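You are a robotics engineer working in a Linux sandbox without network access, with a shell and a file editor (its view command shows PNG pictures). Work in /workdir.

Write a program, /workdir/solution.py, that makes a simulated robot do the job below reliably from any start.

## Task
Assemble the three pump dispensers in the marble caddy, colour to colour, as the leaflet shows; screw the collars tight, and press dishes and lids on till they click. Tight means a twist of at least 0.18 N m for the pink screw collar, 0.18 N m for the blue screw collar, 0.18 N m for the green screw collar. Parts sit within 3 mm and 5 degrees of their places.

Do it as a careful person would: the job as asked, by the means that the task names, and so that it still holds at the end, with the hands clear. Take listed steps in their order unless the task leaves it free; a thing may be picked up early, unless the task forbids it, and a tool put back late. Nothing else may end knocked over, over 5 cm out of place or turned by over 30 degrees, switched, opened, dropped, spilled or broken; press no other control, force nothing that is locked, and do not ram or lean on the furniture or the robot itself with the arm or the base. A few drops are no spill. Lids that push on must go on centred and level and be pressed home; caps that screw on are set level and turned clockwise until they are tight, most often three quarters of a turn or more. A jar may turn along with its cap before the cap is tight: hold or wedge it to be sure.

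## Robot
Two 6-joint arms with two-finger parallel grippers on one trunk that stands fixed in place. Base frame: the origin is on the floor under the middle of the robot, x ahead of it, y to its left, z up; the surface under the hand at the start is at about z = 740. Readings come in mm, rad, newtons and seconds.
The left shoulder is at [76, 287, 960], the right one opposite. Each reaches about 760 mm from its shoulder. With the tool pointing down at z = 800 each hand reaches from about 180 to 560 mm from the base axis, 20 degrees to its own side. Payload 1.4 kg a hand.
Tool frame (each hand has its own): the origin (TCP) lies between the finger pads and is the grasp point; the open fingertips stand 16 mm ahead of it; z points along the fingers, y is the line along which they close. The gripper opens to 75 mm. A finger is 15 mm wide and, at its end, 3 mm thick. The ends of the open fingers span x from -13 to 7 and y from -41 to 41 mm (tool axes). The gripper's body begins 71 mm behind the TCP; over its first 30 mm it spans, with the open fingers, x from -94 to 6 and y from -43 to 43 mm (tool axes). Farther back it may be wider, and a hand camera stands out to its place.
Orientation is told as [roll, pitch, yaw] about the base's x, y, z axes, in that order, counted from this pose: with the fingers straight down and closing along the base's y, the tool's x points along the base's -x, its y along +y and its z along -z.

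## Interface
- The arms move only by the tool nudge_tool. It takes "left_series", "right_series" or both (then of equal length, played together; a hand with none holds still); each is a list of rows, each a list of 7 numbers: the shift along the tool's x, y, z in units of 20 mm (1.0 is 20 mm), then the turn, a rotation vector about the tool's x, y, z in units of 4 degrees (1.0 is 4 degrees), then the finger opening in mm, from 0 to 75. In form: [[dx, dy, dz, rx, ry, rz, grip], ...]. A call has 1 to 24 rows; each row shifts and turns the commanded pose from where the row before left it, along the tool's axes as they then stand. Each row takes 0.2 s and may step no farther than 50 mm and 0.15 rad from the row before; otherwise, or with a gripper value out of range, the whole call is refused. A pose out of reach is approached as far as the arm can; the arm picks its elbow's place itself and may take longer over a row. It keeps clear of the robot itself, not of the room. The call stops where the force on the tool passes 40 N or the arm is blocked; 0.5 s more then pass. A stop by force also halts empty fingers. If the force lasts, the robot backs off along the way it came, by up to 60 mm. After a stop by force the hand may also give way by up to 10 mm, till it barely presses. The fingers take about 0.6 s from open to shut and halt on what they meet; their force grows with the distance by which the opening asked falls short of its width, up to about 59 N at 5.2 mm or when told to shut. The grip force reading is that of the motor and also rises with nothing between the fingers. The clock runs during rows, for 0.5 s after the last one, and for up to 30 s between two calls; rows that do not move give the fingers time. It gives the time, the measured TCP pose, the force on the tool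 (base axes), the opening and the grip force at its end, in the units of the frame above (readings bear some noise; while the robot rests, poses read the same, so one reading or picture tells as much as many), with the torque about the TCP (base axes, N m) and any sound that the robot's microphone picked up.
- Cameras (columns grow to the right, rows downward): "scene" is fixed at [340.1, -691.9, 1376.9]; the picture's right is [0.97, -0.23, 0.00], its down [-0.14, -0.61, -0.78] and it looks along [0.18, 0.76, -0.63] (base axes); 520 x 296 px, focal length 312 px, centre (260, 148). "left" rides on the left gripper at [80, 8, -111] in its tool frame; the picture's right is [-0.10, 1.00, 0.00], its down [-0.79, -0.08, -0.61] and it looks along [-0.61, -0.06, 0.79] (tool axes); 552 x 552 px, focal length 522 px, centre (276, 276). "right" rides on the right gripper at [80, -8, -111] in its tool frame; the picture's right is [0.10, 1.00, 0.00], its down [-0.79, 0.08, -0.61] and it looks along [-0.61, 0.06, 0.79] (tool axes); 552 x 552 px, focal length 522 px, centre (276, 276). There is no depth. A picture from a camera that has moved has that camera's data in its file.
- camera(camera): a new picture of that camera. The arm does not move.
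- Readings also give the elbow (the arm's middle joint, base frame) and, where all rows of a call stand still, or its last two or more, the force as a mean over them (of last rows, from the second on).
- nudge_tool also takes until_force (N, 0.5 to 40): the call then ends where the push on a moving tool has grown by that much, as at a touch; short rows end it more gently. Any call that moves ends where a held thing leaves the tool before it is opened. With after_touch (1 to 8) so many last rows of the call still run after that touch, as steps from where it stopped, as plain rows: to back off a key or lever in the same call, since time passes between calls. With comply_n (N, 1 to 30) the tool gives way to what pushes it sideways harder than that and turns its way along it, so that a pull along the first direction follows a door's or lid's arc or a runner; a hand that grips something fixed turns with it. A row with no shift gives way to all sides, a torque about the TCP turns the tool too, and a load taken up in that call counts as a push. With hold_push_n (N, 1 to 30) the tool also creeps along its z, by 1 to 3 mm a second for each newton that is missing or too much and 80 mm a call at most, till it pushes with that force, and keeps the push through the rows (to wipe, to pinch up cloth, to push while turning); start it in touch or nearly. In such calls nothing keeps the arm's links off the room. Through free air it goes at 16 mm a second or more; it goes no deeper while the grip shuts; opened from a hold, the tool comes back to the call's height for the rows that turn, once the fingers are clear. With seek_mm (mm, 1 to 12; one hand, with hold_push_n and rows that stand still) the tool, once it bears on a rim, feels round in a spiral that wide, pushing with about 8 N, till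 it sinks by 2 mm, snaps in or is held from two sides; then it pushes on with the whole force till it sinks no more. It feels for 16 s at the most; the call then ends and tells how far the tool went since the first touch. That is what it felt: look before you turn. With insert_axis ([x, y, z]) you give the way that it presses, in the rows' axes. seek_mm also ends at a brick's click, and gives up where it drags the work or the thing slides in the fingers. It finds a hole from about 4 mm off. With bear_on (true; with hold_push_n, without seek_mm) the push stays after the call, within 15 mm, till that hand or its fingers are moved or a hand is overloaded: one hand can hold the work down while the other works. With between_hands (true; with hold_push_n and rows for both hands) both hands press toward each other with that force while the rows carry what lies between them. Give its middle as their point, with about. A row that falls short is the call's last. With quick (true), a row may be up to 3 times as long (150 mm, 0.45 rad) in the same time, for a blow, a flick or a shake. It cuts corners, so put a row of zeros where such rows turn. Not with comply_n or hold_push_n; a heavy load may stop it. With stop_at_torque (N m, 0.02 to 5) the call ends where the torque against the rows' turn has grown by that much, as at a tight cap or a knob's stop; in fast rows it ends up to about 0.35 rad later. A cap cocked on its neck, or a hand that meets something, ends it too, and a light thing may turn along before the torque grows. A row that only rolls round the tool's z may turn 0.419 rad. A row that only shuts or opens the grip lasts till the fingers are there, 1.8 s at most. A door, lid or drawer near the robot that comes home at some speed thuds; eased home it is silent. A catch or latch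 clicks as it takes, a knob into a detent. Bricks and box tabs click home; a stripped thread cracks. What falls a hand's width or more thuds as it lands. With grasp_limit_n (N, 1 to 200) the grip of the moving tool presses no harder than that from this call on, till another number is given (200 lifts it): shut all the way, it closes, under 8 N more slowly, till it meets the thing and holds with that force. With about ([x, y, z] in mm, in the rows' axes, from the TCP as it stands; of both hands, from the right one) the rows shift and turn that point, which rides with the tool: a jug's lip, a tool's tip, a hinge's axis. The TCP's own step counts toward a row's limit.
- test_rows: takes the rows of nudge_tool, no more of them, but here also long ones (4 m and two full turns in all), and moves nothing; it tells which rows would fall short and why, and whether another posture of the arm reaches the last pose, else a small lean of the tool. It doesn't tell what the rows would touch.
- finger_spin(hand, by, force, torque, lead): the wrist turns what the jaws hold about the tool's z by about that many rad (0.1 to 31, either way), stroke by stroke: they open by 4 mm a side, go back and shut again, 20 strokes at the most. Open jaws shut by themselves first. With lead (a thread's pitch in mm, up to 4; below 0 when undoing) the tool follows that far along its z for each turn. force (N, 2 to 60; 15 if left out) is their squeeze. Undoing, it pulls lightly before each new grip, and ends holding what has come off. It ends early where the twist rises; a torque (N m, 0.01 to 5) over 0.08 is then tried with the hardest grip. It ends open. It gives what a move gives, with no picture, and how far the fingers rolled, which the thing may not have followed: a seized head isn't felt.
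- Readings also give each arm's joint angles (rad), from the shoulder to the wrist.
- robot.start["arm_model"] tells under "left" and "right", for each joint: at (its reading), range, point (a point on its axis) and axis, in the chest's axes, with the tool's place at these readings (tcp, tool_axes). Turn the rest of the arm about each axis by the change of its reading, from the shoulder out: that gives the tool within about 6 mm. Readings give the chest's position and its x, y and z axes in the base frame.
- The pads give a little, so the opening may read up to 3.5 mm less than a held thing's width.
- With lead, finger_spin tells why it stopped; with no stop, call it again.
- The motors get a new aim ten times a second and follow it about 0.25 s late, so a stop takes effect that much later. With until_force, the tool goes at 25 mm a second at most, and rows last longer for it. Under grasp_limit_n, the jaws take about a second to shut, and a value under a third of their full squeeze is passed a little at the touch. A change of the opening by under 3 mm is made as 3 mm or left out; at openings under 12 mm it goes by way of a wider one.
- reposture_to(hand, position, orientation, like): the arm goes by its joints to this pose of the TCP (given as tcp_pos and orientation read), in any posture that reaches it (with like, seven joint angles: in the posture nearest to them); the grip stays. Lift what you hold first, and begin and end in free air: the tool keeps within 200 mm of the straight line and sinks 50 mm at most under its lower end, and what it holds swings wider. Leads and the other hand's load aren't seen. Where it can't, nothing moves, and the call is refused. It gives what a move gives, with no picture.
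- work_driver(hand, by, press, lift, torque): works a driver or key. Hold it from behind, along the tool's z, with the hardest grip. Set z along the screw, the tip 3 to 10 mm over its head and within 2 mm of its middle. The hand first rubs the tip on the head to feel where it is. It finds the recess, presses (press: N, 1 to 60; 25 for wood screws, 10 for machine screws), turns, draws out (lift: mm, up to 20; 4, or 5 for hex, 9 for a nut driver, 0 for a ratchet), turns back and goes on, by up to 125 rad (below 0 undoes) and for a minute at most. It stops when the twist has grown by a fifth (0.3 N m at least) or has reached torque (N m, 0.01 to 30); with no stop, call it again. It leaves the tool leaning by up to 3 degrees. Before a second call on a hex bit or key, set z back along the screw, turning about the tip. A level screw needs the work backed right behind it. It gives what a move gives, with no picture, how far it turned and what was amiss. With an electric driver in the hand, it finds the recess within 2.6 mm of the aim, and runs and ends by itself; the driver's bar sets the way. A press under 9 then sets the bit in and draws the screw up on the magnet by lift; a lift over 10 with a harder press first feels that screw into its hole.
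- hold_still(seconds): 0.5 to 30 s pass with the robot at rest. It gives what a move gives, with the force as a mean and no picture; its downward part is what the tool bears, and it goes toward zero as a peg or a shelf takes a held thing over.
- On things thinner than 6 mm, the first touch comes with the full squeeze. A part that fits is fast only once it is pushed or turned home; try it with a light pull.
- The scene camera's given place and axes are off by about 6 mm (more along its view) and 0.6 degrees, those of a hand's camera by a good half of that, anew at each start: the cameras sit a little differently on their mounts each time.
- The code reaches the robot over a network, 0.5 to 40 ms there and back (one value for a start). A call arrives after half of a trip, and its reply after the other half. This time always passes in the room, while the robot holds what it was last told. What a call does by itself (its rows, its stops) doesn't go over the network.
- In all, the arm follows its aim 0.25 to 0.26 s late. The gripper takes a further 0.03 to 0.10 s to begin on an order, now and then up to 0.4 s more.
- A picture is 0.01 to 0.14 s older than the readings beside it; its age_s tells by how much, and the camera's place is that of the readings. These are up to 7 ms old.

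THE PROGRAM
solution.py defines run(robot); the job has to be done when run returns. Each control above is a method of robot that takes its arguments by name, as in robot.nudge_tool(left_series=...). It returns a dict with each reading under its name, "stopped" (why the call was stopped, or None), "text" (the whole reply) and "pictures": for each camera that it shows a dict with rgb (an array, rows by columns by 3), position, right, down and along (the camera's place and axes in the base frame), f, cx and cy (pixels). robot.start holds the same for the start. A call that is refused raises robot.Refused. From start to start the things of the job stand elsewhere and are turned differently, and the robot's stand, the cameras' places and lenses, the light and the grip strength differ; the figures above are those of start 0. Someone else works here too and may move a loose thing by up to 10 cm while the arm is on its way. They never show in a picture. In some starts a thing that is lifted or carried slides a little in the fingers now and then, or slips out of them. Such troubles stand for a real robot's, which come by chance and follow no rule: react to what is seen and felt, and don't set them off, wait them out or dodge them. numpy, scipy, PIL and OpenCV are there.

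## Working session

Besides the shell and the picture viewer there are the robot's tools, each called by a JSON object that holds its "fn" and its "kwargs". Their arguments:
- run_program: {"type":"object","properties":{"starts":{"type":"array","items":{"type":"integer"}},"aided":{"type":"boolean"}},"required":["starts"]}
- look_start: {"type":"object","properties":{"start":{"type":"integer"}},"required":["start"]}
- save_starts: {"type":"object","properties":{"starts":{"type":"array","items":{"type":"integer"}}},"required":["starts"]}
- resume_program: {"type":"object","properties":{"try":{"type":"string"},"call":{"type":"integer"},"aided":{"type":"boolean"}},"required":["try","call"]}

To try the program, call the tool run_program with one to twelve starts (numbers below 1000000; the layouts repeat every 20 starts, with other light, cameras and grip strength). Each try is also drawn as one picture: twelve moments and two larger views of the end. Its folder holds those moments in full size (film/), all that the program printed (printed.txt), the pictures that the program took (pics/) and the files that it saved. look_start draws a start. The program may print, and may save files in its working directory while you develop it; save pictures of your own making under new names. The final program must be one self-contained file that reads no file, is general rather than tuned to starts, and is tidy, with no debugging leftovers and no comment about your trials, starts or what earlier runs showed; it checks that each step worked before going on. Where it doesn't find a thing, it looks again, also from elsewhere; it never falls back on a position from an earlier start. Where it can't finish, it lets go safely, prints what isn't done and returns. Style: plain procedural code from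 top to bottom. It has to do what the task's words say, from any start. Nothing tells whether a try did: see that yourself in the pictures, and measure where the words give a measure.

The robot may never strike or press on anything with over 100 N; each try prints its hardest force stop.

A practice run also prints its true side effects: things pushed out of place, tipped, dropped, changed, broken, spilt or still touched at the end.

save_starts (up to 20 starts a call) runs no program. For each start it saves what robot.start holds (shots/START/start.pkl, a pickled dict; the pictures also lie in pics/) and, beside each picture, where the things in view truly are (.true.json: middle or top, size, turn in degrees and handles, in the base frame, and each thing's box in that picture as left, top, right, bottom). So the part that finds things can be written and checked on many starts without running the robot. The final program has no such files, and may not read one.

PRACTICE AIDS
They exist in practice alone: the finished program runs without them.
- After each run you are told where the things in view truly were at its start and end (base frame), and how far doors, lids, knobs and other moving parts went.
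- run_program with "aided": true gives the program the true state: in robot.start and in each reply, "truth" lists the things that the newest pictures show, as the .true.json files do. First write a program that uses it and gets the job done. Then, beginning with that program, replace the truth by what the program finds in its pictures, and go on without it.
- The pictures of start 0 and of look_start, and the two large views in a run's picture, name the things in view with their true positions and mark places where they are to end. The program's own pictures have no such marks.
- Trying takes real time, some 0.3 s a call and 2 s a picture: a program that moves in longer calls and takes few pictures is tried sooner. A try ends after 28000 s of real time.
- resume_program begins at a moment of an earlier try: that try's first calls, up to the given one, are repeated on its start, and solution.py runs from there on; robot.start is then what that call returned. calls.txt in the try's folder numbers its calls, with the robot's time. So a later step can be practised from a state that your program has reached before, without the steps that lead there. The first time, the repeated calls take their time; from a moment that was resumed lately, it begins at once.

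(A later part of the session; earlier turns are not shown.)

```bash
cd /workdir; cat dev/p1.py dev/p2.py
```

```text
"""Assemble three pump dispensers in the caddy: bottles, cores, collars, dishes, lids.

Each hand camera is calibrated on its own fingers and on the caddy.  Parts are then
found and followed by fitting their outlines to the pictures.  Lengths are in mm,
angles in rad, and poses are 4 x 4 matrices in the base frame unless named otherwise.
"""
from itertools import cycle, product
from types import SimpleNamespace as Record

import cv2
import numpy as np
from scipy.spatial import ConvexHull
from scipy.spatial.transform import Rotation

UP = np.array([0.0, 0.0, 1.0])
DEG = np.pi / 180
TABLE_Z, BOARD_Z = 740.0, 748.0
FAR_X, SIDE_Y = 675.0, 625.0        # the leaflet and the side wall stand beyond these
BOARDS_Y = (-115.0, 185.0)          # the boards lie beyond these
COLOURS = ("pink", "blue", "green")
TINTS = {"pink": 1, "blue": 2, "green": 3, "steel": 4}
LAST_ROW = 405                      # the gripper's body hides the picture from here on
RANDOM = np.random.default_rng(0)


class Trouble(Exception):
    """A step did not work out."""


# ---------------------------------------------------------------- geometry

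def unit(v):
    return v / np.maximum(np.linalg.norm(v, axis=-1, keepdims=True), 1e-9)


def rot(vector):
    return cv2.Rodrigues(np.asarray(vector, float))[0]


def rotvec(matrix):
    return Rotation.from_matrix(matrix).as_rotvec()


def frame(place=(0, 0, 0), axes=np.eye(3)):
    pose = np.eye(4)
    pose[:3, :3], pose[:3, 3] = axes, place
    return pose


def upright(x, y, z, yaw=0.0):
    return frame((x, y, z), rot((0, 0, yaw)))


def inv(pose):
    return frame(-pose[:3, :3].T @ pose[:3, 3], pose[:3, :3].T)


def carry(pose, points):
    return np.asarray(points, float) @ pose[:3, :3].T + pose[:3, 3]


def bump(pose, step):
    """The pose shifted by step[:3] and turned about its own origin by step[3:]."""
    return frame(pose[:3, 3] + step[:3], rot(step[3:]) @ pose[:3, :3])


def gap(a, b):
    """The step that bumps b into a."""
    return np.r_[a[:3, 3] - b[:3, 3], rotvec(a[:3, :3] @ b[:3, :3].T)]


def distance(a, b):
    return np.linalg.norm(a[:3, 3] - b[:3, 3])


def raised(pose, height):
    return frame(height * UP) @ pose


def yaw_of(pose):
    return np.arctan2(-pose[0, 1], pose[1, 1])


def lean_of(pose):
    return np.arccos(np.clip(pose[2, 2], -1, 1))


def pitch_of(pose, yaw):
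    """How far the pose leans toward a heading."""
    ahead, _, up = pose[:3, 2] @ rot(UP * yaw)
    return np.arctan2(ahead, up)


def standing(pose):
    """The pose without its lean, if that is slight."""
    return upright(*pose[:3, 3], yaw_of(pose)) if lean_of(pose) < 6 * DEG else pose


def wrapped(angle, period=2 * np.pi):
    return (angle + period / 2) % period - period / 2


# ---------------------------------------------------------------- shapes
# A shape has edge samples (point, direction, the normals of its two faces, whether it
# shows only as an outline, whether it lies in a hole, length), convex solids that hide
# what is behind them, and points at which its colour shows.

def ring(half_x, half_y, radius, z, n=4, at=(0, 0)):
    """A rounded rectangle, or a circle if the radius fills it."""
    points = []
    for k, (sx, sy) in enumerate(((1, 1), (-1, 1), (-1, -1), (1, -1))):
        t = (k + np.arange(n + (half_x > radius)) / n) * np.pi / 2
        points.append(np.c_[at[0] + sx * (half_x - radius) + radius * np.cos(t),
                            at[1] + sy * (half_y - radius) + radius * np.sin(t), np.full(len(t), z)])
    return np.vstack(points)


def circle(radius, z, n=12):
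    return ring(radius, radius, radius, z, n)


def square(half, z, at=(0, 0)):
    return np.array([(at[0] + sx * half, at[1] + sy * half, z) for sx, sy in ((1, 1), (-1, 1), (-1, -1), (1, -1))])


def segments(a, b, face1, face2, outline=False, sunk=False, step=2.0):
    length = np.linalg.norm(b - a, axis=1)
    count = np.maximum(np.round(length / step), 1).astype(int)
    i = np.repeat(np.arange(len(a)), count)
    t = (np.arange(len(i)) - np.repeat(np.cumsum(count) - count, count) + 0.5) / count[i]
    ones = np.ones((len(a), 1))
    rest = np.c_[unit(b - a), face1 * ones, face2 * ones, outline * ones, sunk * ones, length / count]
    return np.c_[a[i] + t[:, None] * (b - a)[i], rest[i]]


def loop(points, face1, face2=None, **how):
    return segments(points, np.roll(points, -1, 0), face1, face1 if face2 is None else face2, **how)


def inward(points):
    return unit(np.cross(UP, np.roll(points, -1, 0) - points))


def stack(rings, kinds, step=2.0):
    """Edges of a body given by rings from the foot up; a ring is an (o)utline, a (c)rease or unseen (-)."""
    faces = [unit(np.cross(np.roll(a + b, -1, 0) - a - b, b - a + np.roll(b - a, -1, 0)))
             for a, b in zip(rings, rings[1:])]
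    edges = [loop(points, below, above, outline=kind == "o", step=step)
             for points, below, above, kind in zip(rings, [-UP] + faces, faces + [UP], kinds) if kind != "-"]
    edges += [segments(a, b, np.roll(face, 1, 0), face, outline=True, step=step)
              for a, b, face in zip(rings, rings[1:], faces) if b[0, 2] - a[0, 2] > 2.5]
    return np.vstack(edges)


def solid(*points):
    planes = ConvexHull(np.vstack(points)).equations
    return planes[np.unique(np.round(planes, 2), axis=0, return_index=True)[1]]


def lathe(profile, kinds, pieces, spots, extra=()):
    edges = stack([circle(r, z) for r, z in profile], kinds)
    solids = [solid(*[circle(*profile[k], 5) for k in piece]) for piece in pieces]
    return Record(edges=np.vstack([edges, *extra]), solids=solids, spots=np.vstack(spots), height=profile[-1][1],
                  radius=max(r for r, _ in profile), round=True, play=0.0)


def funnel(lip, bore, face):
    """Edges of a chamfered hole in an end face."""
    return np.vstack([loop(lip, face, unit(inward(lip) + face), outline=True), loop(bore, unit(inward(bore) + face), sunk=True)])


def bottle_shape():
    body = [ring(23.0, 23.0, 4.4, 0), ring(24.1, 24.1, 5.5, 1.4), ring(24.1, 24.1, 5.5, 64.8), ring(19.5, 19.5, 1, 69.9)]
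    label = np.array([(24.1, -18.1, 34.6), (24.1, 18.1, 34.6), (24.1, 18.1, 48.9), (24.1, -18.1, 48.9)])
    turns = [rot(UP * k * np.pi / 2) for k in range(4)]
    shape = lathe([(14, 69.9), (14, 79.8), (12.5, 81.9)], "-oo", [(0, 1, 2)], [square(17, 68), square(8, 69)],
                  [stack(body, "oooo"), funnel(circle(9.1, 81.9), circle(7.8, 80.4), UP)]
                  + [loop(label @ turn.T, turn[:, 0]) for turn in turns])
    shape.solids.append(solid(*body))
    shape.radius, shape.round = 31.0, False
    return shape


def caddy_shape():
    body = [ring(110, 42, 7.8, 0.6, 6), ring(110, 42, 7.8, 25, 6), ring(109, 41, 6.8, 26, 6)]
    edges = [stack(body, "ooo", step=3)]
    for x in WELLS:
        lip, neck = square(25.9, 26, (x, WELL_Y)), square(24.3, 24.3, (x, WELL_Y))
        edges += [loop(ring(19.9, 4.95, 4, 26.1, at=(x, STRIPE_Y)), UP),
                  loop(lip, UP, unit(inward(lip) + UP), outline=True, step=3),
                  loop(neck, inward(neck), sunk=True, step=3)]
    spots = np.array([(x + dx, STRIPE_Y, 26) for x in WELLS for dx in (-12, 0, 12)], float)
    return Record(edges=np.vstack(edges), solids=[solid(*body)], spots=spots, height=26.0, radius=118.0, round=False, play=0.0)


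def finger_shape(opening):
    """Both fingers in the tool frame, as the hand camera sees them."""
    rim = np.array([(6.19, 17.88, -37.24), (5.91, 7.55, -11.77), (5.86, 2.65, 15.73), (5.01, 0.16, 15.76),
                    (-5.3, 0.13, 15.57), (-17.78, 0.15, 1.85), (-32.49, 1.13, -14.47)])
    root = np.array([(6, 3, -70), (6, 30, -70), (-80, 4, -70), (-5.3, 2.6, 15.5)])
    edges, solids = [], []
    for side in (-1, 1):
        points, back = (p * (1, side, 1) + (0, side * opening / 2, 0) for p in (rim, root))
        edges.append(segments(points[:-1], points[1:], -UP, -UP))
        solids += [solid(points[1:], [(6, side * (opening / 2 + 0.7), -12)]),
                   solid(points[[0, 1, 6]], back[:3], [(6, side * (opening / 2 + 0.7), -12)])]
    return Record(edges=np.vstack(edges), solids=solids, round=False, play=0.0)


def joined(shape, part, place):
    """The shape with a part fitted onto it at a place."""
    edges = np.c_[part.edges[:, :3] + place, part.edges[:, 3:]]
    solids = [np.c_[planes[:, :3], planes[:, 3] - planes[:, :3] @ place] for planes in part.solids]
    return Record(**{**vars(shape), "edges": np.vstack([shape.edges, edges]), "solids": shape.solids + solids,
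                     "height": max(shape.height, part.height + place[2]), "play": 0.35})


def middle_of(shape, pose):
    return carry(pose, UP * shape.height / 2)


def lowest(shape, pose):
    return carry(pose, shape.edges[:, :3])[:, 2].min()


def resting(shape, pitch, yaw):
    """The pose in which a shape rests over the origin with its top pitched over toward yaw."""
    pose = frame(axes=rot(UP * yaw) @ rot((0, pitch, 0)))
    return frame((*-middle_of(shape, pose)[:2], -lowest(shape, pose))) @ pose


WELLS, WELL_Y, WELL_FLOOR, STRIPE_Y = (-68.05, 0.0, 68.05), 4.0, 8.0, -32.1
SHAPES = {
    "caddy": caddy_shape(),
    "rail": Record(solids=[solid(ring(115, 14, 1, 0), ring(115, 14, 1, 36))], height=36.0),
    "bottle": bottle_shape(),
    "core": lathe([(3, 0), (3, 49.8), (4.1, 49.8), (7.4, 52.9), (7.4, 62), (12.8, 62), (12.8, 63.8), (6.4, 63.8),
                   (6.4, 80.8), (3.95, 80.8), (3.95, 89), (3.05, 89.8)], "o-oo-oo-o-oo",
                  [(0, 1), (2, 3, 4), (5, 6), (7, 8), (9, 10, 11)], [circle(8, 63, 1), circle(2, 71, 1)]),
    "collar": lathe([(18.75, 0.2), (18.75, 13.3), (16.55, 13.3), (16.55, 18), (15.55, 19.85)], "co-oo",
                    [(0, 1), (2, 3, 4)], [circle(12, 18, 2)],
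                    [loop(circle(6.95, 19.85), UP), funnel(circle(15.5, 0.2), circle(14.4, 1.3), -UP)]),
    "dish": lathe([(7.05, 0.1), (7.05, 8.9), (14.8, 8.9), (14.8, 18)], "c-co", [(0, 1), (2, 3)], [circle(7, 18, 2)],
                  [loop(circle(14.05, 18), UP, inward(circle(14.05, 18)), outline=True)]),
    "lid": lathe([(19.05, 0.2), (19.05, 36), (18, 38.05)], "ooo", [(0, 1, 2)], [circle(12, 36, 1), circle(12, 12, 1)],
                 [funnel(circle(18.15, 0.2), circle(16.7, 1.5), -UP)]),
}

# Per kind: the height on the part at which it is gripped and its width there; its height over
# its base's foot when it first meets the base, when it comes to rest on it, and when it is home;
# how far off the middle it may be as it meets the base; the push (N) that takes it home; and
# the pitches (degrees from upright) at which it can lie on the table.
PARTS = {
    "bottle": Record(grip=47.0, width=48.2, meets=26.0, rests=WELL_FLOOR, home=WELL_FLOOR, slack=1.5, push=5, lies=(0, 90)),
    "core": Record(grip=79.0, width=12.8, meets=82.0, rests=20.0, home=20.0, slack=2.5, push=4, lies=(81,)),
    "collar": Record(grip=14.5, width=37.5, meets=92.0, rests=79.7, home=72.3, slack=1.3, push=4, lies=(0, 90, 112, 180)),
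    "dish": Record(grip=15.0, width=29.6, meets=109.8, rests=102.7, home=101.6, slack=1.0, push=14, lies=(0, 49, 90, 180)),
    "lid": Record(grip=22.0, width=38.1, meets=119.6, rests=87.2, home=86.0, slack=1.5, push=17, lies=(0, 90, 180)),
}


# ---------------------------------------------------------------- vision

def develop(view, rgb):
    """Give a view its picture, the picture's colour classes and its distance to edges in 8 directions."""
    rgb = rgb.astype(np.float32)
    smooth = cv2.GaussianBlur(rgb, (0, 0), 1.1)
    r, g, b = np.moveaxis(smooth + 6, 2, 0)
    tint = np.zeros(r.shape, np.uint8)
    tint[(smooth.max(2) - smooth.min(2) < 0.4 * smooth.max(2))] = TINTS["steel"]
    tint[(g < 0.83 * r) & (b > 1.02 * g)] = TINTS["pink"]
    tint[(r < 0.7 * b) & (g < 0.92 * b)] = TINTS["blue"]
    tint[np.maximum(r, b) < 0.8 * g] = TINTS["green"]
    dx, dy = (cv2.Sobel(np.sqrt(smooth + 10), -1, *axis) for axis in ((1, 0), (0, 1)))
    xx, xy, yy = (dx * dx).sum(2), (dx * dy).sum(2), (dy * dy).sum(2)
    angle, strength = 0.5 * np.arctan2(2 * xy, xx - yy), 100 * np.sqrt(xx + yy)
    edge = cv2.Canny((strength * np.cos(angle)).astype(np.int16), (strength * np.sin(angle)).astype(np.int16),
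                     110, 200, L2gradient=True) > 0
    near = np.stack([cv2.distanceTransform((~edge | (np.cos(2 * angle - k * np.pi / 4) < 0.7)).astype(np.uint8),
                                           cv2.DIST_L2, 3) for k in range(8)])
    view.image, view.tint, view.near = cv2.GaussianBlur(rgb, (0, 0), 0.7), tint, np.minimum(near, 99)
    return view


def pixels(view, points):
    seen = (points - view.pose[:3, 3]) @ view.pose[:3, :3]
    return seen[..., :2] / np.maximum(seen[..., 2:], 1) * view.f + view.centre


def in_picture(view, at):
    return (at > 4).all(-1) & (at < (2 * view.centre[0] - 4, LAST_ROW)).all(-1)


def lookup(table, at, *layer):
    at = np.clip(np.round(at).astype(int), 0, np.array(table.shape[:-3:-1]) - 1)
    return table[(*layer, at[..., 1], at[..., 0])]


def hidden(planes, points, eye, margin):
    """Whether a convex solid, grown by the margin, lies between each point and the eye."""
    a = points @ planes[:, :3].T + planes[:, 3] - margin
    b = planes[:, :3] @ eye + planes[:, 3] - margin
    t = a / np.where(np.abs(a - b) < 1e-9, 1e-9, a - b)
    return np.maximum(np.where(a > b, t, 0).max(1), 0) < np.minimum(np.where(a < b, t, 1).min(1), 1)


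def screened(view, points, screens):
    """Whether any of the screens (shape, pose, margin) hides each point."""
    covered = np.zeros(len(points), bool)
    for shape, pose, margin in list(view.screens) + list(screens):
        back = inv(pose)
        for planes in shape.solids:
            covered |= hidden(planes, carry(back, points), carry(back, view.pose[:3, 3]), margin)
    return covered


def outline(view, shape, pose, screens=()):
    """The edge samples that the camera can see: base points, pixels, picture normals and weights."""
    edges, eye = shape.edges, carry(inv(pose), view.pose[:3, 3])
    ray = unit(eye - edges[:, :3])
    face1, face2 = (edges[:, 6:9] * ray).sum(1), (edges[:, 9:12] * ray).sum(1)
    shown = np.where(edges[:, 12] > 0, face1 * face2 < 0, np.maximum(face1, face2) > 0.1)
    shown &= in_picture(view, pixels(view, carry(pose, edges[:, :3])))
    edges, ray = edges[shown], ray[shown]
    start = edges[:, :3] + ray * np.where(edges[:, 13:14] > 0, 1.8 / np.maximum(np.abs(ray[:, 2:]), 0.25), 0.3)
    shown = ~screened(view, carry(pose, edges[:, :3]), screens)
    for planes in shape.solids:
        shown &= ~hidden(planes, start, eye, -0.1)
    edges = edges[shown]
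    points = carry(pose, edges[:, :3])
    at = pixels(view, points)
    along = pixels(view, points + 0.1 * edges[:, 3:6] @ pose[:3, :3].T) - at
    weight = np.minimum(10 * np.linalg.norm(along, axis=1) * edges[:, 14], 6) / 6
    return points, at, unit(along)[:, ::-1] * (-1, 1), weight


def direction_bins(normals):
    return np.round(np.arctan2(normals[:, 1], normals[:, 0]) * 8 / np.pi).astype(int) % 8
< truncated lines 339-392 >
...pixels(view, moved), bins)
        merit = (1 / (1 + (misses / blur) ** 2)).mean(1) - 0.002 * ((steps / spread) ** 2).sum(1)
        best = steps[np.argsort(-merit)[:20]]
        scatter = (best - best.mean(0))[RANDOM.integers(20, size=(2, 280))]
        steps = np.vstack([best, best[RANDOM.integers(10, size=280)] + 0.5 * (scatter[0] - scatter[1])
                           + RANDOM.normal(size=(280, 6)) * spread * 0.015 * blur])
    return bump(prior, best[0])


def merit_of(fit):
    return fit.quality * fit.support ** 0.2


def locate(view, shape, prior, spread, screens=(), tries=3):
    """The best fit of a shape near the prior pose."""
    fits = [refine(view, shape, prior, prior, spread, screens)]
    for _ in range(tries):
        if max(fit.quality for fit in fits) > 0.9:
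            break
        fits.append(refine(view, shape, coarse(view, shape, prior, spread, screens), prior, spread, screens))
    return max(fits, key=merit_of)


def tint_share(view, shape, pose, tint, screens=()):
    """The share of the shape's unhidden colour spots that show the tint; 0.5 if all are hidden."""
    points = carry(pose, shape.spots)
    at = pixels(view, points)
    shown = in_picture(view, at) & ~screened(view, points, screens)
    return (lookup(view.tint, at) == tint)[shown].mean() if shown.any() else 0.5


def scan(view, shape, tint, middle, reach, rests, count):
    """The likeliest poses of a shape that rests in one of these ways on the level of middle, within reach of it."""
    offsets = np.stack(np.meshgrid(np.arange(-21, 22, 3.0), np.arange(-21, 22, 3.0), [0.0]), -1).reshape(-1, 3)
    tiles = np.arange(-np.ceil(reach / 45 - 0.5), np.ceil(reach / 45 + 0.5)) * 45
    found = []
    for dx in tiles:
        for dy in tiles:
            for rest in rests:
                pose = frame(np.add(middle, (dx, dy, 0))) @ rest
                at = pixels(view, carry(pose, shape.spots) + offsets[:, None])
                share = ((lookup(view.tint, at) == tint) & in_picture(view, at)).mean(1)
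                if share.max() < 0.45:
                    continue
                points, _, normals, weight = outline(view, shape, pose)
                if weight.sum() < 12:
                    continue
                shifts, share = offsets[share >= 0.45], share[share >= 0.45]
                misses = lookup(view.near, pixels(view, points + shifts[:, None]), direction_bins(normals))
                merit = 1 / (1 + (misses / 4) ** 2) @ weight / (weight.sum() + 10) + 0.3 * share
                found.append((merit.max(), frame(shifts[merit.argmax()]) @ pose))
    poses = []
    for _, pose in sorted(found, key=lambda item: -item[0]):
        if len(poses) < count and all(distance(pose, other) > 10 or lean_of(inv(pose) @ other) > 0.6 for other in poses):
            poses.append(pose)
    return poses


# ---------------------------------------------------------------- arms
# The readings come from the motors.  An arm's errors (joint offsets, sag under gravity,
# and small misplacements of its base and its tool) turn them into the true tool pose.

JOINTS = [0, 1, 3, 4, 5, 6]         # the readings also list a joint that the arm doesn't have
DOWN = np.diag([-1.0, 1.0, -1.0])
LINK_WEIGHTS = np.array([0, 13.7, 9.8, 4.4, 3.4, 5.9]) / 1000
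ERROR_DOUBT = np.r_[[0.03] * 6, [1e-6, 0.002, 0.002, 0.006, 0.008, 0.002], [2.0] * 3, [0.008] * 3, [0.7] * 3, [0.004] * 3]
JOINT_PLAY = 0.0015
STIFFNESS = np.array([80, 80, 80, 10, 10, 10]) * 1000.0     # N mm / rad
PINCH = np.array([-2.0, 0.0, 7.0])  # where the fingers hold a part, in the tool frame
PARKED = np.array([300.0, 330.0, 985.0])    # where the left hand waits; the right one waits opposite


def nearest_rotation(columns):
    return Rotation.from_matrix(np.transpose(columns)).as_matrix()


def picture_pose(picture):
    return frame(picture["position"], nearest_rotation([picture[axis] for axis in ("right", "down", "along")]))


def read_pose(reply, side):
    return frame(reply[side + "_tcp_pos"], Rotation.from_euler("xyz", reply[side + "_orientation"]).as_matrix() @ DOWN)


def make_arm(robot, side):
    start = robot.start
    model = {key: np.array(value) for key, value in start["arm_model"][side].items()}
    chest = frame(start["chest position"], nearest_rotation(start["chest axes"]))
    mount = inv(read_pose(start, side)) @ picture_pose(start["pictures"][side])
    arm = Record(robot=robot, side=side, sign=1 if side == "left" else -1, rest=model["at"][JOINTS],
                 limits=model["range"][JOINTS] + (0.03, -0.03), pivots=carry(chest, model["point"][JOINTS]),
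                 axes=unit(model["axis"][JOINTS]) @ chest[:3, :3].T, given_mount=mount, mount=mount,
                 rest_tool=chest @ frame(model["tcp"], nearest_rotation(model["tool_axes"])),
                 errors=np.zeros(24), white=np.ones(3), grip=75.0, held=None, heard="")
    note_reply(arm, start)
    arm.aim, arm.lag = arm.q, np.zeros(6)
    return arm


def forward(arm, q):
    """The tool pose at these joint angles, its rate of change per joint, and the joints' places."""
    pose, axes, pivots = np.eye(4), np.empty((6, 3)), np.empty((6, 3))
    for k in range(6):
        axes[k], pivots[k] = pose[:3, :3] @ arm.axes[k], carry(pose, arm.pivots[k])
        turn = rot(arm.axes[k] * (q[k] - arm.rest[k]))
        pose = pose @ frame(arm.pivots[k] - turn @ arm.pivots[k], turn)
    pose = pose @ arm.rest_tool
    return pose, np.c_[np.cross(axes, pose[:3, 3] - pivots), axes].T, pivots


def gravity_torques(arm, q):
    pose, rates, pivots = forward(arm, q)
    middles = np.vstack([(pivots[:3] + pivots[1:4]) / 2, pivots[4:], carry(pose, (-44, 0, -100))])
    return np.array([LINK_WEIGHTS[k:] @ np.cross(UP, middles[k:] - pivots[k]) @ rates[3:, k] for k in range(6)])


def true_chain(arm, q):
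    """The true tool pose at these joint readings, and its rate of change per joint."""
    offsets, sag, base, tool = arm.errors.reshape(4, 6)
    pose, rates, _ = forward(arm, q + offsets + sag * gravity_torques(arm, q))
    foot = frame(arm.pivots[0])
    return bump(foot, base) @ inv(foot) @ pose @ bump(np.eye(4), tool), rates


def tool_pose(arm):
    return true_chain(arm, arm.q)[0]


def solve_joints(arm, goal, q, chain=forward):
    """The joint angles near q at which the chain reaches the goal, or None."""
    scale = np.array([1, 1, 1, 200, 200, 200])
    for _ in range(25):
        pose, rates = chain(arm, q)[:2]
        miss, rates = gap(goal, pose) * scale, rates * scale[:, None]
        if np.linalg.norm(miss) < 0.02:
            return q
        change = np.linalg.solve(rates.T @ rates + 4 * np.eye(6), rates.T @ miss)
        q = np.clip(q + change * min(1, 0.4 / np.abs(change).max()), *arm.limits.T)
    return None


def note_pose(arm, pose):
    q = solve_joints(arm, pose, arm.q)
    if q is not None:
        arm.q = q


def note_reply(arm, reply):
    arm.reply, arm.q = reply, np.array(reply[arm.side + "_joint angles"])[JOINTS]
    arm.opening, arm.heard = reply[arm.side + "_opening"], arm.heard + str(reply.get("heard") or "")
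    note_pose(arm, read_pose(reply, arm.side))


def view_from(arm, tool):
    """The camera's view at a tool pose, in which the fingers hide what is behind them."""
    lens = arm.robot.start["pictures"][arm.side]
    return Record(pose=tool @ arm.mount, f=lens["f"], centre=np.array([lens["cx"], lens["cy"]]) - 0.5,
                  screens=[(finger_shape(arm.opening), tool, 0.7)])


def look(arm):
    picture = arm.robot.camera(camera=arm.side)["pictures"][arm.side]
    note_pose(arm, picture_pose(picture) @ inv(arm.given_mount))
    return develop(view_from(arm, tool_pose(arm)), picture["rgb"] / arm.white)


def leeway(arm, q):
    """How far the joints are from their ends, from a stretched elbow, and from bringing the arm onto the body."""
    folded = min(2.9 - 0.55 * q[3], 2.6) - 2.5 * max(q[0] - 0.9, 0)
    return min((q - arm.limits[:, 0]).min(), (arm.limits[:, 1] - q).min(), 1.18 - q[0], q[2] - 0.5, folded - q[2])


def posture(arm, tool):
    """The joint readings for a tool pose that the arm reaches with ease and clear of the other hand, or None."""
    if np.linalg.norm(tool[:3, 3] - arm.pivots[1]) > 760 or np.hypot(*(tool[:2, 3] - PARKED[:2] * (1, -arm.sign))) < 190:
        return None
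    seed = np.array([-arm.sign * bearing(arm, tool[:3, 3]), 0.6, 1.4, 0.5, 1.57, 0])
    q = solve_joints(arm, tool, seed)
    q = None if q is None else solve_joints(arm, tool, q, true_chain)
    return q if q is not None and leeway(arm, q) > 0.02 else None


def joint_path(arm, q, goals, step=30.0):
    """Joint readings along straight lines from q through the goals, or None where the arm can't follow."""
    path, here = [q], true_chain(arm, q)[0]
    for goal in goals:
        way = gap(goal, here)
        count = int(max(np.linalg.norm(way[:3]) / step, np.linalg.norm(way[3:]) / 0.12)) + 1
        for k in range(count):
            path.append(solve_joints(arm, bump(here, way * (k + 1) / count), path[-1], true_chain))
            if path[-1] is None:
                return None
        here = goal
    return path[1:]


def yielding(arm, q):
    """How far each joint's aim has to lead it for the fingers to press straight down with one newton."""
    tool, rates, _ = forward(arm, q)
    return rates.T @ np.r_[-UP, np.cross(tool[:3, :3] @ PINCH, -UP)] / STIFFNESS


def send(arm, rows, **options):
    """Run rows on the arm; why they ended early, or None."""
    try:
        note_reply(arm, arm.robot.nudge_tool(**{arm.side + "_series": rows}, **options))
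    except arm.robot.Refused as refusal:
        return str(refusal)
    return arm.reply["stopped"] or ("out of reach" if "out of reach" in arm.reply["text"] else None)


def follow(arm, path, push=0.0, **options):
    """Lead the joints along a path, pressing down with push (N, or one value for each step); the reason for a stop."""
    pushes = np.broadcast_to(push, len(path))
    aims = [arm.aim] + [q + arm.lag + force * yielding(arm, q) for q, force in zip(path, pushes)]
    rows = []
    for a, b in zip(aims, aims[1:]):
        way = gap(forward(arm, b)[0], forward(arm, a)[0])
        count = int(max(np.linalg.norm(way[:3]) / 45, np.linalg.norm(way[3:]) / 0.14, np.abs(b - a)[:4].max() / 0.12)) + 1
        poses = [forward(arm, q)[0] for q in np.linspace(a, b, count + 1)]
        steps = [inv(start) @ end for start, end in zip(poses, poses[1:])]
        rows += [[*(s[:3, 3] / 20).tolist(), *(rotvec(s[:3, :3]) / (4 * DEG)).tolist(), float(arm.grip)] for s in steps]
    for k in range(0, len(rows), 24):
        stop = send(arm, rows[k:k + 24], **options)
        if stop:
            arm.aim = arm.q
            return stop
    arm.aim = aims[-1]
    return None


def checked(arm, path):
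    """The path with a pause at its end."""
    if path is None:
        raise Trouble(f"the {arm.side} hand can't reach that far")
    return path + path[-1:]


def glide(arm, path):
    """Lead the joints through free air, and learn how far they trail their aims unless the hand touches something."""
    stop = follow(arm, checked(arm, path))
    if stop or distance(true_chain(arm, path[-1])[0], tool_pose(arm)) > 25:
        arm.lag = np.zeros(6)
        raise Trouble(f"the {arm.side} hand did not get through ({stop or 'held back'})")
    if np.linalg.norm(arm.reply[arm.side + "_wrist_force"]) < 9:
        arm.lag = arm.aim - arm.q


def move(arm, *goals, step=30.0):
    glide(arm, joint_path(arm, arm.q, goals, step))


def hand_axes(tilt, yaw, roll=0.0):
    """Tool axes with the fingers pitched forward by tilt from straight down, heading along yaw."""
    return rot(UP * yaw) @ rot((0, -tilt, 0)) @ rot((roll, 0, 0)) @ DOWN


def bearing(arm, point):
    return np.arctan2(*(np.asarray(point)[:2] - arm.pivots[0, :2])[::-1])


def viewpoint(arm, point, away, tilt, swing, roll=0.0):
    """The tool pose that shows the point in the clear part of the picture; swing counts from the arm's bearing."""
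    axes = hand_axes(tilt, bearing(arm, point) + swing, roll)
    return frame(point - axes @ (away * np.array([-0.42, 0, 0.907]) + arm.given_mount[:3, 3]), axes)


# ---------------------------------------------------------------- calibration

def lever(point, pivot, axes=np.eye(3)):
    """How a shift and turn about the pivot, along the given axes, move a frame at the point."""
    return np.block([[axes, np.cross(axes.T, point - pivot).T], [np.zeros((3, 3)), axes]])


def fit_mount(arm, view, mounts):
    """Place the camera on the hand by the outline of the fingers."""
    given = view.pose @ inv(arm.given_mount)
    bare, fingers = Record(**{**vars(view), "screens": []}), finger_shape(arm.opening)
    spread = (4, 4, 4, 0.005, 0.005, 0.005)
    fit = refine(bare, fingers, view.pose @ inv(arm.mount), given, spread)
    if fit.quality < 0.85:
        fit = locate(bare, fingers, given, spread, tries=6)
    if fit.quality > 0.85:
        mounts.append(gap(inv(fit.pose) @ view.pose, arm.given_mount))
        arm.mount = bump(arm.given_mount, np.median(mounts, axis=0))
        view.screens = [(fingers, view.pose @ inv(arm.mount), 0.7)]


def fit_errors(arm, sightings):
    """Fit the arm's errors to sightings of the caddy; its pose, and how badly each sighting agrees."""
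    arm.errors = np.zeros(24)
    first = true_chain(arm, sightings[0].q)[0] @ arm.mount @ sightings[0].seen
    caddy = upright(first[0, 3], first[1, 3], TABLE_Z, yaw_of(first))
    slides = np.eye(6)[:, [0, 1, 5]]
    stiffness = np.diag(np.r_[ERROR_DOUBT ** -2, 0, 0, 0])
    for _ in range(4):
        normal, pull, misfits = stiffness.copy(), stiffness @ np.r_[arm.errors, 0, 0, 0], []
        for sighting in sightings:
            tool, rates = true_chain(arm, sighting.q)
            seen = tool @ arm.mount @ sighting.seen
            joints = lever(seen[:3, 3], tool[:3, 3]) @ rates
            slopes = np.c_[joints, joints * gravity_torques(arm, sighting.q), lever(seen[:3, 3], arm.pivots[0]),
                           lever(seen[:3, 3], tool[:3, 3], tool[:3, :3]), -slides]
            trust = np.linalg.inv(sighting.doubt + JOINT_PLAY ** 2 * joints @ joints.T + np.diag([0.05] * 3 + [1e-6] * 3))
            miss = gap(seen, caddy)
            normal, pull = normal + slopes.T @ trust @ slopes, pull + slopes.T @ trust @ miss
            misfits.append(np.sqrt(miss @ trust @ miss / 6))
        change = -np.linalg.solve(normal, pull)
        arm.errors, caddy = arm.errors + change[:24], bump(caddy, slides @ change[24:])
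    return caddy, np.array(misfits)


def fit_white(arm, view, caddy):
    """Take the marble of the caddy as the camera's white."""
    points = carry(caddy, [(x, y, 26) for x in (-102, -34, 34, 102) for y in (-20, 0, 20)])
    at = pixels(view, points)
    at = at[in_picture(view, at) & ~screened(view, points, ())]
    if len(at) > 4:
        colour = np.median([lookup(view.image[..., k], at) for k in range(3)], axis=1)
        arm.white = arm.white * colour / colour[1]
```

```bash
cd /workdir; sed -n 335,396p dev/p1.py; cat dev/p3.py
```

```text
def direction_bins(normals):
    return np.round(np.arctan2(normals[:, 1], normals[:, 0]) * 8 / np.pi).astype(int) % 8


def nearest_edges(view, at, normals, reach):
    """For each sample, how far along its normal the likeliest edge lies, and that edge's strength."""
    steps = np.arange(-reach - 1, reach + 1.01, 0.5)
    line = at[:, None] + steps[None, :, None] * normals[:, None]
    across = (normals[:, ::-1] * (1, -1))[:, None]
    shade = sum(cv2.remap(view.image, (line + k * across).astype(np.float32), None, cv2.INTER_LINEAR,
                          borderMode=cv2.BORDER_REPLICATE) for k in (-1.5, 0, 1.5)) / 3
    slope, steps = np.linalg.norm(shade[:, 2:] - shade[:, :-2], axis=2), steps[2:-2]
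    before, middle, after = slope[:, :-2], slope[:, 1:-1], slope[:, 2:]
    merit = np.where((middle > before) & (middle >= after), np.sqrt(middle) * np.exp(-(steps / reach) ** 2), 0)
    best = np.arange(len(at)), merit.argmax(1)
    fine = 0.25 * (before - after)[best] / np.minimum((before - 2 * middle + after)[best], -1e-6)
    found = merit[best] > 0
    return (steps[best[1]] + fine) * found, middle[best] * found


def refine(view, shape, pose, prior, spread, screens=(), reaches=(5, 3, 2, 2)):
    """Least-squares fit of a shape's pose to the picture's edges; spread is the prior's doubt per axis."""
    stiffness = np.diag(np.asarray(spread, float) ** -2)
    for reach in reaches:
        points, at, normals, weight = outline(view, shape, pose, screens)
        if weight.sum() < 10:
            return Record(pose=pose, quality=0.0, support=0.0, doubt=np.diag(np.square(spread)))
        offset, strength = nearest_edges(view, at, normals, reach)
        seen = carry(inv(view.pose), points)
        pull = view.f * np.c_[normals, -(normals * seen[:, :2]).sum(1) / seen[:, 2]] / seen[:, 2:] @ view.pose[:3, :3].T
        slopes = np.c_[pull, np.cross(points - pose[:3, 3], pull)]
        step, strayed = np.zeros(6), gap(pose, prior)
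        for scale in reach * np.array([0.8, 0.6, 0.4, 0.3, 0.25]):
            trust = weight * strength ** 2 / (strength ** 2 + 64) / (1 + ((offset - slopes @ step) / scale) ** 2) ** 2
            weighted = slopes.T * trust * (2 / reach) ** 2
            step = np.linalg.solve(weighted @ slopes + stiffness, weighted @ offset - stiffness @ strayed)
        pose = bump(pose, step)
    agree = weight * (np.abs(offset - slopes @ step) < 1.0 + shape.play * view.f / seen[:, 2]) * (strength > 3)
    every, agreed = ((pull.T * w) @ pull + np.eye(3) for w in (weight, agree))
    weakest = np.linalg.eigvals(np.linalg.solve(every, agreed)).real.min()
    return Record(pose=pose, quality=0.5 * (weakest + agree.sum() / weight.sum()), support=agree.sum(),
                  doubt=np.linalg.inv(weighted @ slopes + stiffness))


def coarse(view, shape, prior, spread, screens):
    """Home in on the pose by drawing many near the prior and keeping those that lie best on edges."""
    points, at, normals, weight = outline(view, shape, prior, screens)
    if len(points) < 12:
        return prior
    some = RANDOM.choice(len(points), 120, p=weight / weight.sum())
    arms, bins = points[some] - prior[:3, 3], direction_bins(normals[some])
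    spread = np.asarray(spread, float)
    steps = RANDOM.normal(size=(600, 6)) * spread
    for blur in (8, 6, 4, 3, 2.5, 2, 2):
        moved = prior[:3, 3] + steps[:, None, :3] + arms @ Rotation.from_rotvec(steps[:, 3:]).as_matrix().swapaxes(1, 2)
        misses = lookup(view.near, pixels(view, moved), bins)
        merit = (1 / (1 + (misses / blur) ** 2)).mean(1) - 0.002 * ((steps / spread) ** 2).sum(1)
        best = steps[np.argsort(-merit)[:20]]
        scatter = (best - best.mean(0))[RANDOM.integers(20, size=(2, 280))]
        steps = np.vstack([best, best[RANDOM.integers(10, size=280)] + 0.5 * (scatter[0] - scatter[1])


# ---------------------------------------------------------------- things
# A part is loose, held, or seated on its base, and fast once it is clicked or screwed home.
# Once it is fitted for good, its shape becomes part of its bottle's and it has no pose of its own.

KINDS = ("bottle", "core", "collar", "dish", "lid")


def make_thing(kind, colour, tint):
    return Record(kind=kind, colour=colour, name=f"{colour} {kind}".strip(), shape=SHAPES[kind], tint=tint, pose=None,
                  side="left" if kind in KINDS[:2] else "right", seated=False, fast=False, fitted=False,
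                  handled=False, failures=0, last_place=upright(440, 270 if kind in KINDS[:2] else -270, 0))


def make_things():
    things = {(kind, colour): make_thing(kind, colour, TINTS["steel" if kind == "dish" else colour])
              for kind in KINDS for colour in COLOURS}
    things["caddy"] = make_thing("caddy", "", np.repeat([TINTS[colour] for colour in COLOURS], 3))
    things["rail"] = make_thing("rail", "", None)
    return things


def others(things, *spared):
    return [other for other in things.values() if other.pose is not None and not any(other is thing for thing in spared)]


def base_of(things, thing):
    return things["caddy"] if thing.kind == "bottle" else things["bottle", thing.colour]


def home_of(thing):
    """Where the part belongs, in its base's frame."""
    x, y = (WELLS[COLOURS.index(thing.colour)], WELL_Y) if thing.kind == "bottle" else (0, 0)
    return np.array([x, y, PARTS[thing.kind].home])


def seat_of(things, thing):
    return base_of(things, thing).pose @ frame(home_of(thing))


def offset_of(things, thing):
    """How far the part is beside its seat, how far above it, and how much it leans on it."""
    pose = inv(seat_of(things, thing)) @ thing.pose
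    return np.linalg.norm(pose[:2, 3]), pose[2, 3], lean_of(pose)


def fitted_bottles(things):
    return [things["bottle", colour] for colour in COLOURS if things["bottle", colour].fitted]


def stand_of(things):
    """The caddy and the bottles that are fitted in it, as one thing."""
    stand = Record(**vars(things["caddy"]))
    for bottle in fitted_bottles(things):
        stand.shape = joined(stand.shape, bottle.shape, home_of(bottle))
    return stand


def place_stand(things, pose):
    things["caddy"].pose = pose
    for bottle in fitted_bottles(things):
        bottle.pose = seat_of(things, bottle)


# ---------------------------------------------------------------- routes

def hand_points(opening):
    """Points on the fingers, the gripper's body and the camera, in the tool frame, each with a radius."""
    finger = np.array([(0, 1.5, 13, 3), (-15, 1.5, 2, 2), (3, 4, -10, 4), (-30, 2, -14, 2), (-3, 9, -37, 9),
                       (-55, 10, -45, 10), (-82, 10, -52, 11), (-4, 18, -64, 11)])
    fingers = [finger * (1, side, 1, 1) + (0, side * opening / 2, 0, 0) for side in (-1, 1)]
    body = [(x, y, -91, 20) for x in (-14, -44, -74) for y in (-40, 0, 40)]
    return np.vstack([*fingers, body, [(25, 0, -122, 10), (55, 0, -121, 12), (86, -8, -119, 17), (86, 8, -119, 17)]])


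def room_of(obstacles, points):
    """How far, at least, each point is from the obstacles, the leaflet and the wall."""
    least = np.minimum(FAR_X - points[:, 0], SIDE_Y - np.abs(points[:, 1]))
    for other in obstacles:
        local = carry(inv(other.pose), points)
        for planes in other.shape.solids:
            least = np.minimum(least, (local @ planes[:, :3].T + planes[:, 3]).max(1))
    return least


def safe_height(things, held):
    """The level that clears all that stands on the table."""
    return 15 + max([BOARD_Z + 92] + [middle_of(other.shape, other.pose)[2] + other.shape.height / 2
                                       for other in others(things, held)])


def cleared(arm, things, tool):
    """The tool pose, raised until the hand and what it holds pass over everything."""
    hand = hand_points(arm.opening)
    level = (carry(tool, hand[:, :3])[:, 2] - hand[:, 3]).min()
    if arm.held is not None:
        level = min(level, lowest(arm.held.shape, tool @ arm.hold))
    return raised(tool, max(0, safe_height(things, arm.held) - level))


def hoisted(arm, things, q):
    """The joint readings with the shoulder raised until the hand passes over everything."""
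    for _ in range(3):
        tool, rates = true_chain(arm, q)
        q = q + np.eye(6)[1] * distance(cleared(arm, things, tool), tool) / rates[2, 1]
    return q


def way_up(arm, things):
    """Joint readings for rising clear of everything: straight up, or also toward the shoulder, or by the shoulder alone."""
    here = tool_pose(arm)
    clear, inward = cleared(arm, things, here), rot(UP * bearing(arm, here[:3, 3])) @ (-1, 0, 0)
    if distance(clear, here) < 3:
        return [arm.q]
    free = raised(here, min(distance(clear, here), 30))
    paths = (joint_path(arm, arm.q, [free, frame(pull * inward) @ clear], 15) for pull in (0, 20, 50, 100))
    return next(filter(None, paths), list(np.linspace(arm.q, hoisted(arm, things, arm.q), 8)))


def route(arm, things, goal):
    """Joint readings for the way up, over everything and straight down to the goal, or None."""
    top = posture(arm, cleared(arm, things, goal))
    down = None if top is None or posture(arm, goal) is None else joint_path(arm, top, [goal], 20.0)
    if down is None:
        return None
    up = way_up(arm, things)
    over = np.linspace(up[-1], top, int(np.abs(top - up[-1]).max() / 0.08) + 2)
    return up + [hoisted(arm, things, q) for q in over] + [top] + down


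def travel(arm, things, goal):
    glide(arm, route(arm, things, goal))


def rise(arm, things):
    glide(arm, way_up(arm, things))


def park(arm, things):
    """Take the hand to its own side, out of the way."""
    rest = frame(PARKED * (1, arm.sign, 1), hand_axes(15 * DEG, 0))
    if distance(rest, tool_pose(arm)) > 40:
        travel(arm, things, rest)


# ---------------------------------------------------------------- finding things

LEVELS = {"caddy": (TABLE_Z,), "core": (BOARD_Z + 2,)}
HEADINGS = {"caddy": np.arange(-130, -49, 4) * DEG, "bottle": np.arange(0, 90, 15) * DEG}
LEANS = {"core": (40, 60, 104, 126)}        # degrees from upright at which it may come to lean on its rail
# Where to look, as mm ahead and outward of a point and degrees of swing.
SEARCH = ((0, 0, 0), (-20, 110, -10), (0, 60, 30), (0, -40, -30), (60, 30, -10), (-60, 30, 10),
          (0, -130, 0), (-90, -80, -15), (90, -80, 15), (-160, -160, 0), (-150, 20, 0), (100, 130, 0), (0, -260, 0))
CLOSER = ((0, 0, -45), (0, 0, 0), (0, 0, 45))


def screens_of(obstacles):
    return [(other.shape, other.pose, 0.3) for other in obstacles]


def sight(view, obstacles, thing, shift, lean):
    """Update the thing's pose if the view shows it where it is expected, give or take shift and lean."""
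    spread = (shift, shift, shift, lean, lean, lean if thing.shape.round else max(lean, 0.01 * (1 + shift)))
    fit = locate(view, thing.shape, thing.pose, spread, screens_of(obstacles))
    if fit.quality < 0.55 or fit.support < 11:
        return False
    thing.pose = fit.pose
    return True


def has_tint(view, things, thing):
    """Whether the thing shows its colour; a dish mirrors any colour."""
    return thing.kind == "dish" or tint_share(view, thing.shape, thing.pose, thing.tint, screens_of(others(things, thing))) >= 0.5


def sight_base(view, things, thing, lean=0.02):
    """Update the poses of the caddy and its bottles, and last that of the part's own base, if the view shows them."""
    stand, base = stand_of(things), base_of(things, thing)
    stand.pose, obstacles = standing(stand.pose), others(things, things["caddy"], *fitted_bottles(things))
    seen = sight(view, obstacles, stand, 2, 0.008) or sight(view, obstacles, stand, 6, 0.015)
    if seen:
        place_stand(things, stand.pose)
    return base.kind == "bottle" and sight(view, others(things, base), base, 0.7 if seen else 2, lean) or seen


def sight_seated(view, things, thing, height):
    """Update the part's pose if the view shows it on its base, about that high over its seat."""
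    guess = Record(**{**vars(thing), "pose": raised(seat_of(things, thing), max(height, 0))})
    if not any(sight(view, others(things, thing), guess, *doubt) for doubt in ((1.5, 0.02), (4, 0.08), (6, 0.25))):
        return False
    thing.pose, part = guess.pose, PARTS[thing.kind]
    aside, height, lean = offset_of(things, thing)
    thing.seated = thing.fast or aside < 4 and height < part.rests - part.home + 3 and lean < 7 * DEG
    return True


def borne_out(view, obstacles, thing, shape, guesses, spread):
    """The good fits of a loose thing's shape near these guesses, but for those on others of its kind; the best first."""
    screens = screens_of(obstacles)
    taken = [middle_of(other.shape, other.pose) for other in obstacles if other.kind == thing.kind]
    fits = [locate(view, shape, guess, spread, screens, tries=int(spread[0]) // 2) for guess in guesses
            if all(np.linalg.norm(middle_of(shape, guess) - place) > 20 for place in taken)]
    return sorted((fit for fit in fits if fit.quality > 0.65 and fit.support > 18
                   and tint_share(view, shape, fit.pose, thing.tint, screens) > 0.6), key=merit_of, reverse=True)


def spot(view, obstacles, thing, middle, reach, doubt=2.0):
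    """The fit of a loose thing that stands upright within reach of middle, or None."""
    shape, rests = thing.shape, [upright(0, 0, 0, yaw) for yaw in HEADINGS.get(thing.kind, (0.0,))]
    if thing.kind == "core":        # its rail hides its lower end
        shape = Record(**{**vars(shape), "edges": shape.edges[shape.edges[:, 2] > SHAPES["rail"].height]})
    guesses = [guess for level in LEVELS.get(thing.kind, (BOARD_Z, TABLE_Z))
               for guess in scan(view, shape, thing.tint, (*middle[:2], level), reach, rests, 6)]
    spread = (3 + doubt, 3 + doubt, doubt, 0.004 * doubt, 0.004 * doubt, 0.001 if shape.round else 0.1)
    return next(iter(borne_out(view, obstacles, thing, shape, guesses, spread)), None)


def views_around(arm, things, middle, stops=SEARCH, away=340):
    """Views of the table about a point, from one side after another."""
    for ahead, outward, swing in stops + RANDOM.normal(size=(len(stops), 3)) * 4:
        point = np.array([middle[0] + ahead, middle[1] + arm.sign * outward, BOARD_Z + 20])
        goals = (cleared(arm, things, viewpoint(arm, point, away, tilt * DEG, swing * DEG)) for tilt in (12, 22, 32, 42))
        goals = (goal for goal in goals if room_of([], carry(goal, hand_points(75)[:, :3])).min() > 50)
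        path = next(filter(None, (route(arm, things, goal) for goal in goals)), None)
        if path:
            glide(arm, path)
            yield look(arm), point


def calibrate(arm, things):
    """Look at the caddy from many sides until the last sightings agree on the arm's errors."""
    note_reply(arm, arm.robot.hold_still(seconds=1.0))
    picture = arm.robot.camera(camera=arm.side)["pictures"][arm.side]
    arm.given_mount = arm.mount = inv(read_pose(arm.reply, arm.side)) @ picture_pose(picture)
    caddy, mounts, sightings = things["caddy"], [], []
    known = caddy.pose
    stances = [(300, 15, 10, 0), (235, 30, -25, 6), (220, 35, -50, -6), (230, 18, -35, -8), (220, 35, 10, 0),
               (230, 28, 45, 8), (240, 15, 25, -5), (215, 40, 30, -6)]
    for k in range(40):
        away, *angles = stances[k % len(stances) if sightings else 0] * np.array([1, DEG, DEG * arm.sign, DEG])
        middle = np.array([480.0, 0, TABLE_Z]) if caddy.pose is None else caddy.pose[:3, 3]
        if not sightings:
            middle = middle + (*SEARCH[k % len(SEARCH)][:2], 0)
        goals = (viewpoint(arm, middle + 20 * UP, away, angles[0] + more * DEG, *angles[1:]) for more in (0, 10, 20))
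        path = next(filter(None, (route(arm, things, raised(goal, max(0, 840 - goal[2, 3]))) for goal in goals)), None)
        if path is None:
            continue
        glide(arm, path)
        view = look(arm)
        fit_mount(arm, view, mounts)
        doubt = 8.0 if len(sightings) < 3 else 3.0
        fit = None if caddy.pose is None else locate(view, caddy.shape, caddy.pose, doubt * np.repeat([1.2, 0.004], 3), tries=5)
        if fit is None or fit.quality < 0.75:
            fit = spot(view, [], caddy, middle, 160, doubt)
        if fit is None:
            continue
        fit_white(arm, view, fit.pose)
        sightings.append(Record(q=arm.q, seen=inv(view.pose) @ fit.pose, doubt=fit.doubt))
        caddy.pose, misfits = fit_errors(arm, sightings)
        while misfits.max() > 2.5:
            del sightings[0]
            caddy.pose, misfits = fit_errors(arm, sightings)
        if len(sightings) >= 8 and mounts:
            if known is not None and distance(known, caddy.pose) < 45:      # let both arms agree on its place
                arm.errors[12:15] += known[:3, 3] - caddy.pose[:3, 3]
                caddy.pose = frame(known[:3, 3], caddy.pose[:3, :3])
            return
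    raise Trouble(f"the {arm.side} camera could not be calibrated on the caddy")


def survey(arm, things, middle, wanted):
    """Look for loose parts about a point."""
    for thing in wanted:
        thing.pose = None
    for view, point in views_around(arm, things, middle):
        for thing in wanted:
            fit = spot(view, others(things), thing, point, 200) if thing.pose is None else None
            thing.pose = fit.pose if fit else thing.pose
        if all(thing.pose is not None for thing in wanted):
            break
    cores = np.array([thing.pose[:2, 3] for thing in others(things) if thing.kind == "core"])
    if things["rail"].pose is None and len(cores) == 3:
        along = np.linalg.svd(cores - cores.mean(0))[2][0]
        things["rail"].pose = upright(*cores.mean(0), BOARD_Z, np.arctan2(along[1], along[0]))


def find_caddy(arm, things):
    """Find the caddy afresh, with what stands in it; the view that shows it."""
    stand = stand_of(things)
    for view, point in views_around(arm, things, stand.pose[:3, 3]):
        held = [] if arm.held is None else [Record(**{**vars(arm.held), "pose": tool_pose(arm) @ arm.hold})]
        fit = spot(view, held, stand, point, 160, 3.0)
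        if fit:
            for thing in others(things):
                thing.pose = fit.pose @ inv(stand.pose) @ thing.pose if thing.seated else thing.pose
            place_stand(things, fit.pose)
            return view
    raise Trouble("the caddy can't be found")


def possible(things, thing, pose):
    """Whether the part can lie at this pose without reaching into something else."""
    return room_of(others(things, thing), carry(pose, thing.shape.edges[:, :3])).min() > -6


def examine(arm, things, thing, poses):
    """Which of these poses of a part, either way up, holds best in closer views from several sides; or None."""
    shape, screens = thing.shape, screens_of(others(things, thing))
    poses = poses + [pose @ frame(UP * shape.height, rot((0, np.pi, 0))) for pose in poses]
    merits, seen, views = np.zeros(len(poses)), np.zeros(len(poses)), 0
    for view, _ in views_around(arm, things, middle_of(shape, poses[0]), CLOSER, 260):
        for k, pose in enumerate(poses):
            fit = locate(view, shape, pose, (5, 5, 5, 0.1, 0.1, 0.1), screens, tries=2)
            merits[k] += merit_of(fit)
            if fit.quality > 0.65:
                poses[k], seen[k] = fit.pose, seen[k] + 1
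        views += 1
    best = merits.argmax()
    return poses[best] if seen[best] >= min(views, 2) and possible(things, thing, poses[best]) else None


def search(arm, things, thing, middle):
    """Look about a point for a part that may have fallen and may lie in any way."""
    shape, thing.pose = thing.shape, None
    yaws = {pitch: np.arange(0, 360, 15) if pitch % 180 else np.arange(0, 1 if shape.round else 90, 15)
            for pitch in PARTS[thing.kind].lies + LEANS.get(thing.kind, ())}
    rests = [resting(shape, pitch * DEG, yaw * DEG) for pitch in yaws for yaw in yaws[pitch]]
    for view, point in views_around(arm, things, middle):
        guesses = scan(view, shape, thing.tint, (*point[:2], BOARD_Z), 200, rests, 30)
        fits = borne_out(view, others(things), thing, shape, guesses, (6, 6, 8, 0.12, 0.12, 0.12))
        poses = [fit.pose for fit in fits if possible(things, thing, fit.pose)]
        if poses:
            thing.pose = examine(arm, things, thing, [pose for pose in poses if distance(pose, poses[0]) < 60][:3])
        if thing.pose is not None:
            return


def find_part(arm, things, thing):
    """Find a part that is not in the hand: on its base if it was last seen there, or else loose."""
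    middle = thing.last_place[:2, 3] if thing.pose is None else thing.pose[:2, 3]
    if thing.pose is not None and offset_of(things, thing)[0] < 30:
        part, height = PARTS[thing.kind], offset_of(things, thing)[1]
        view = find_caddy(arm, things)
        if any(sight_seated(view, things, thing, level) for level in (height, part.rests - part.home, part.meets - part.home)):
            return
    thing.seated = thing.fast = False
    thing.pose, thing.last_place = None, upright(*middle, 0)
    if not thing.handled or thing.kind == "core":
        survey(arm, things, middle, [thing])
    if thing.pose is None:
        search(arm, things, thing, middle + RANDOM.normal(size=2) * 25 * max(thing.failures - 1, 0))
```

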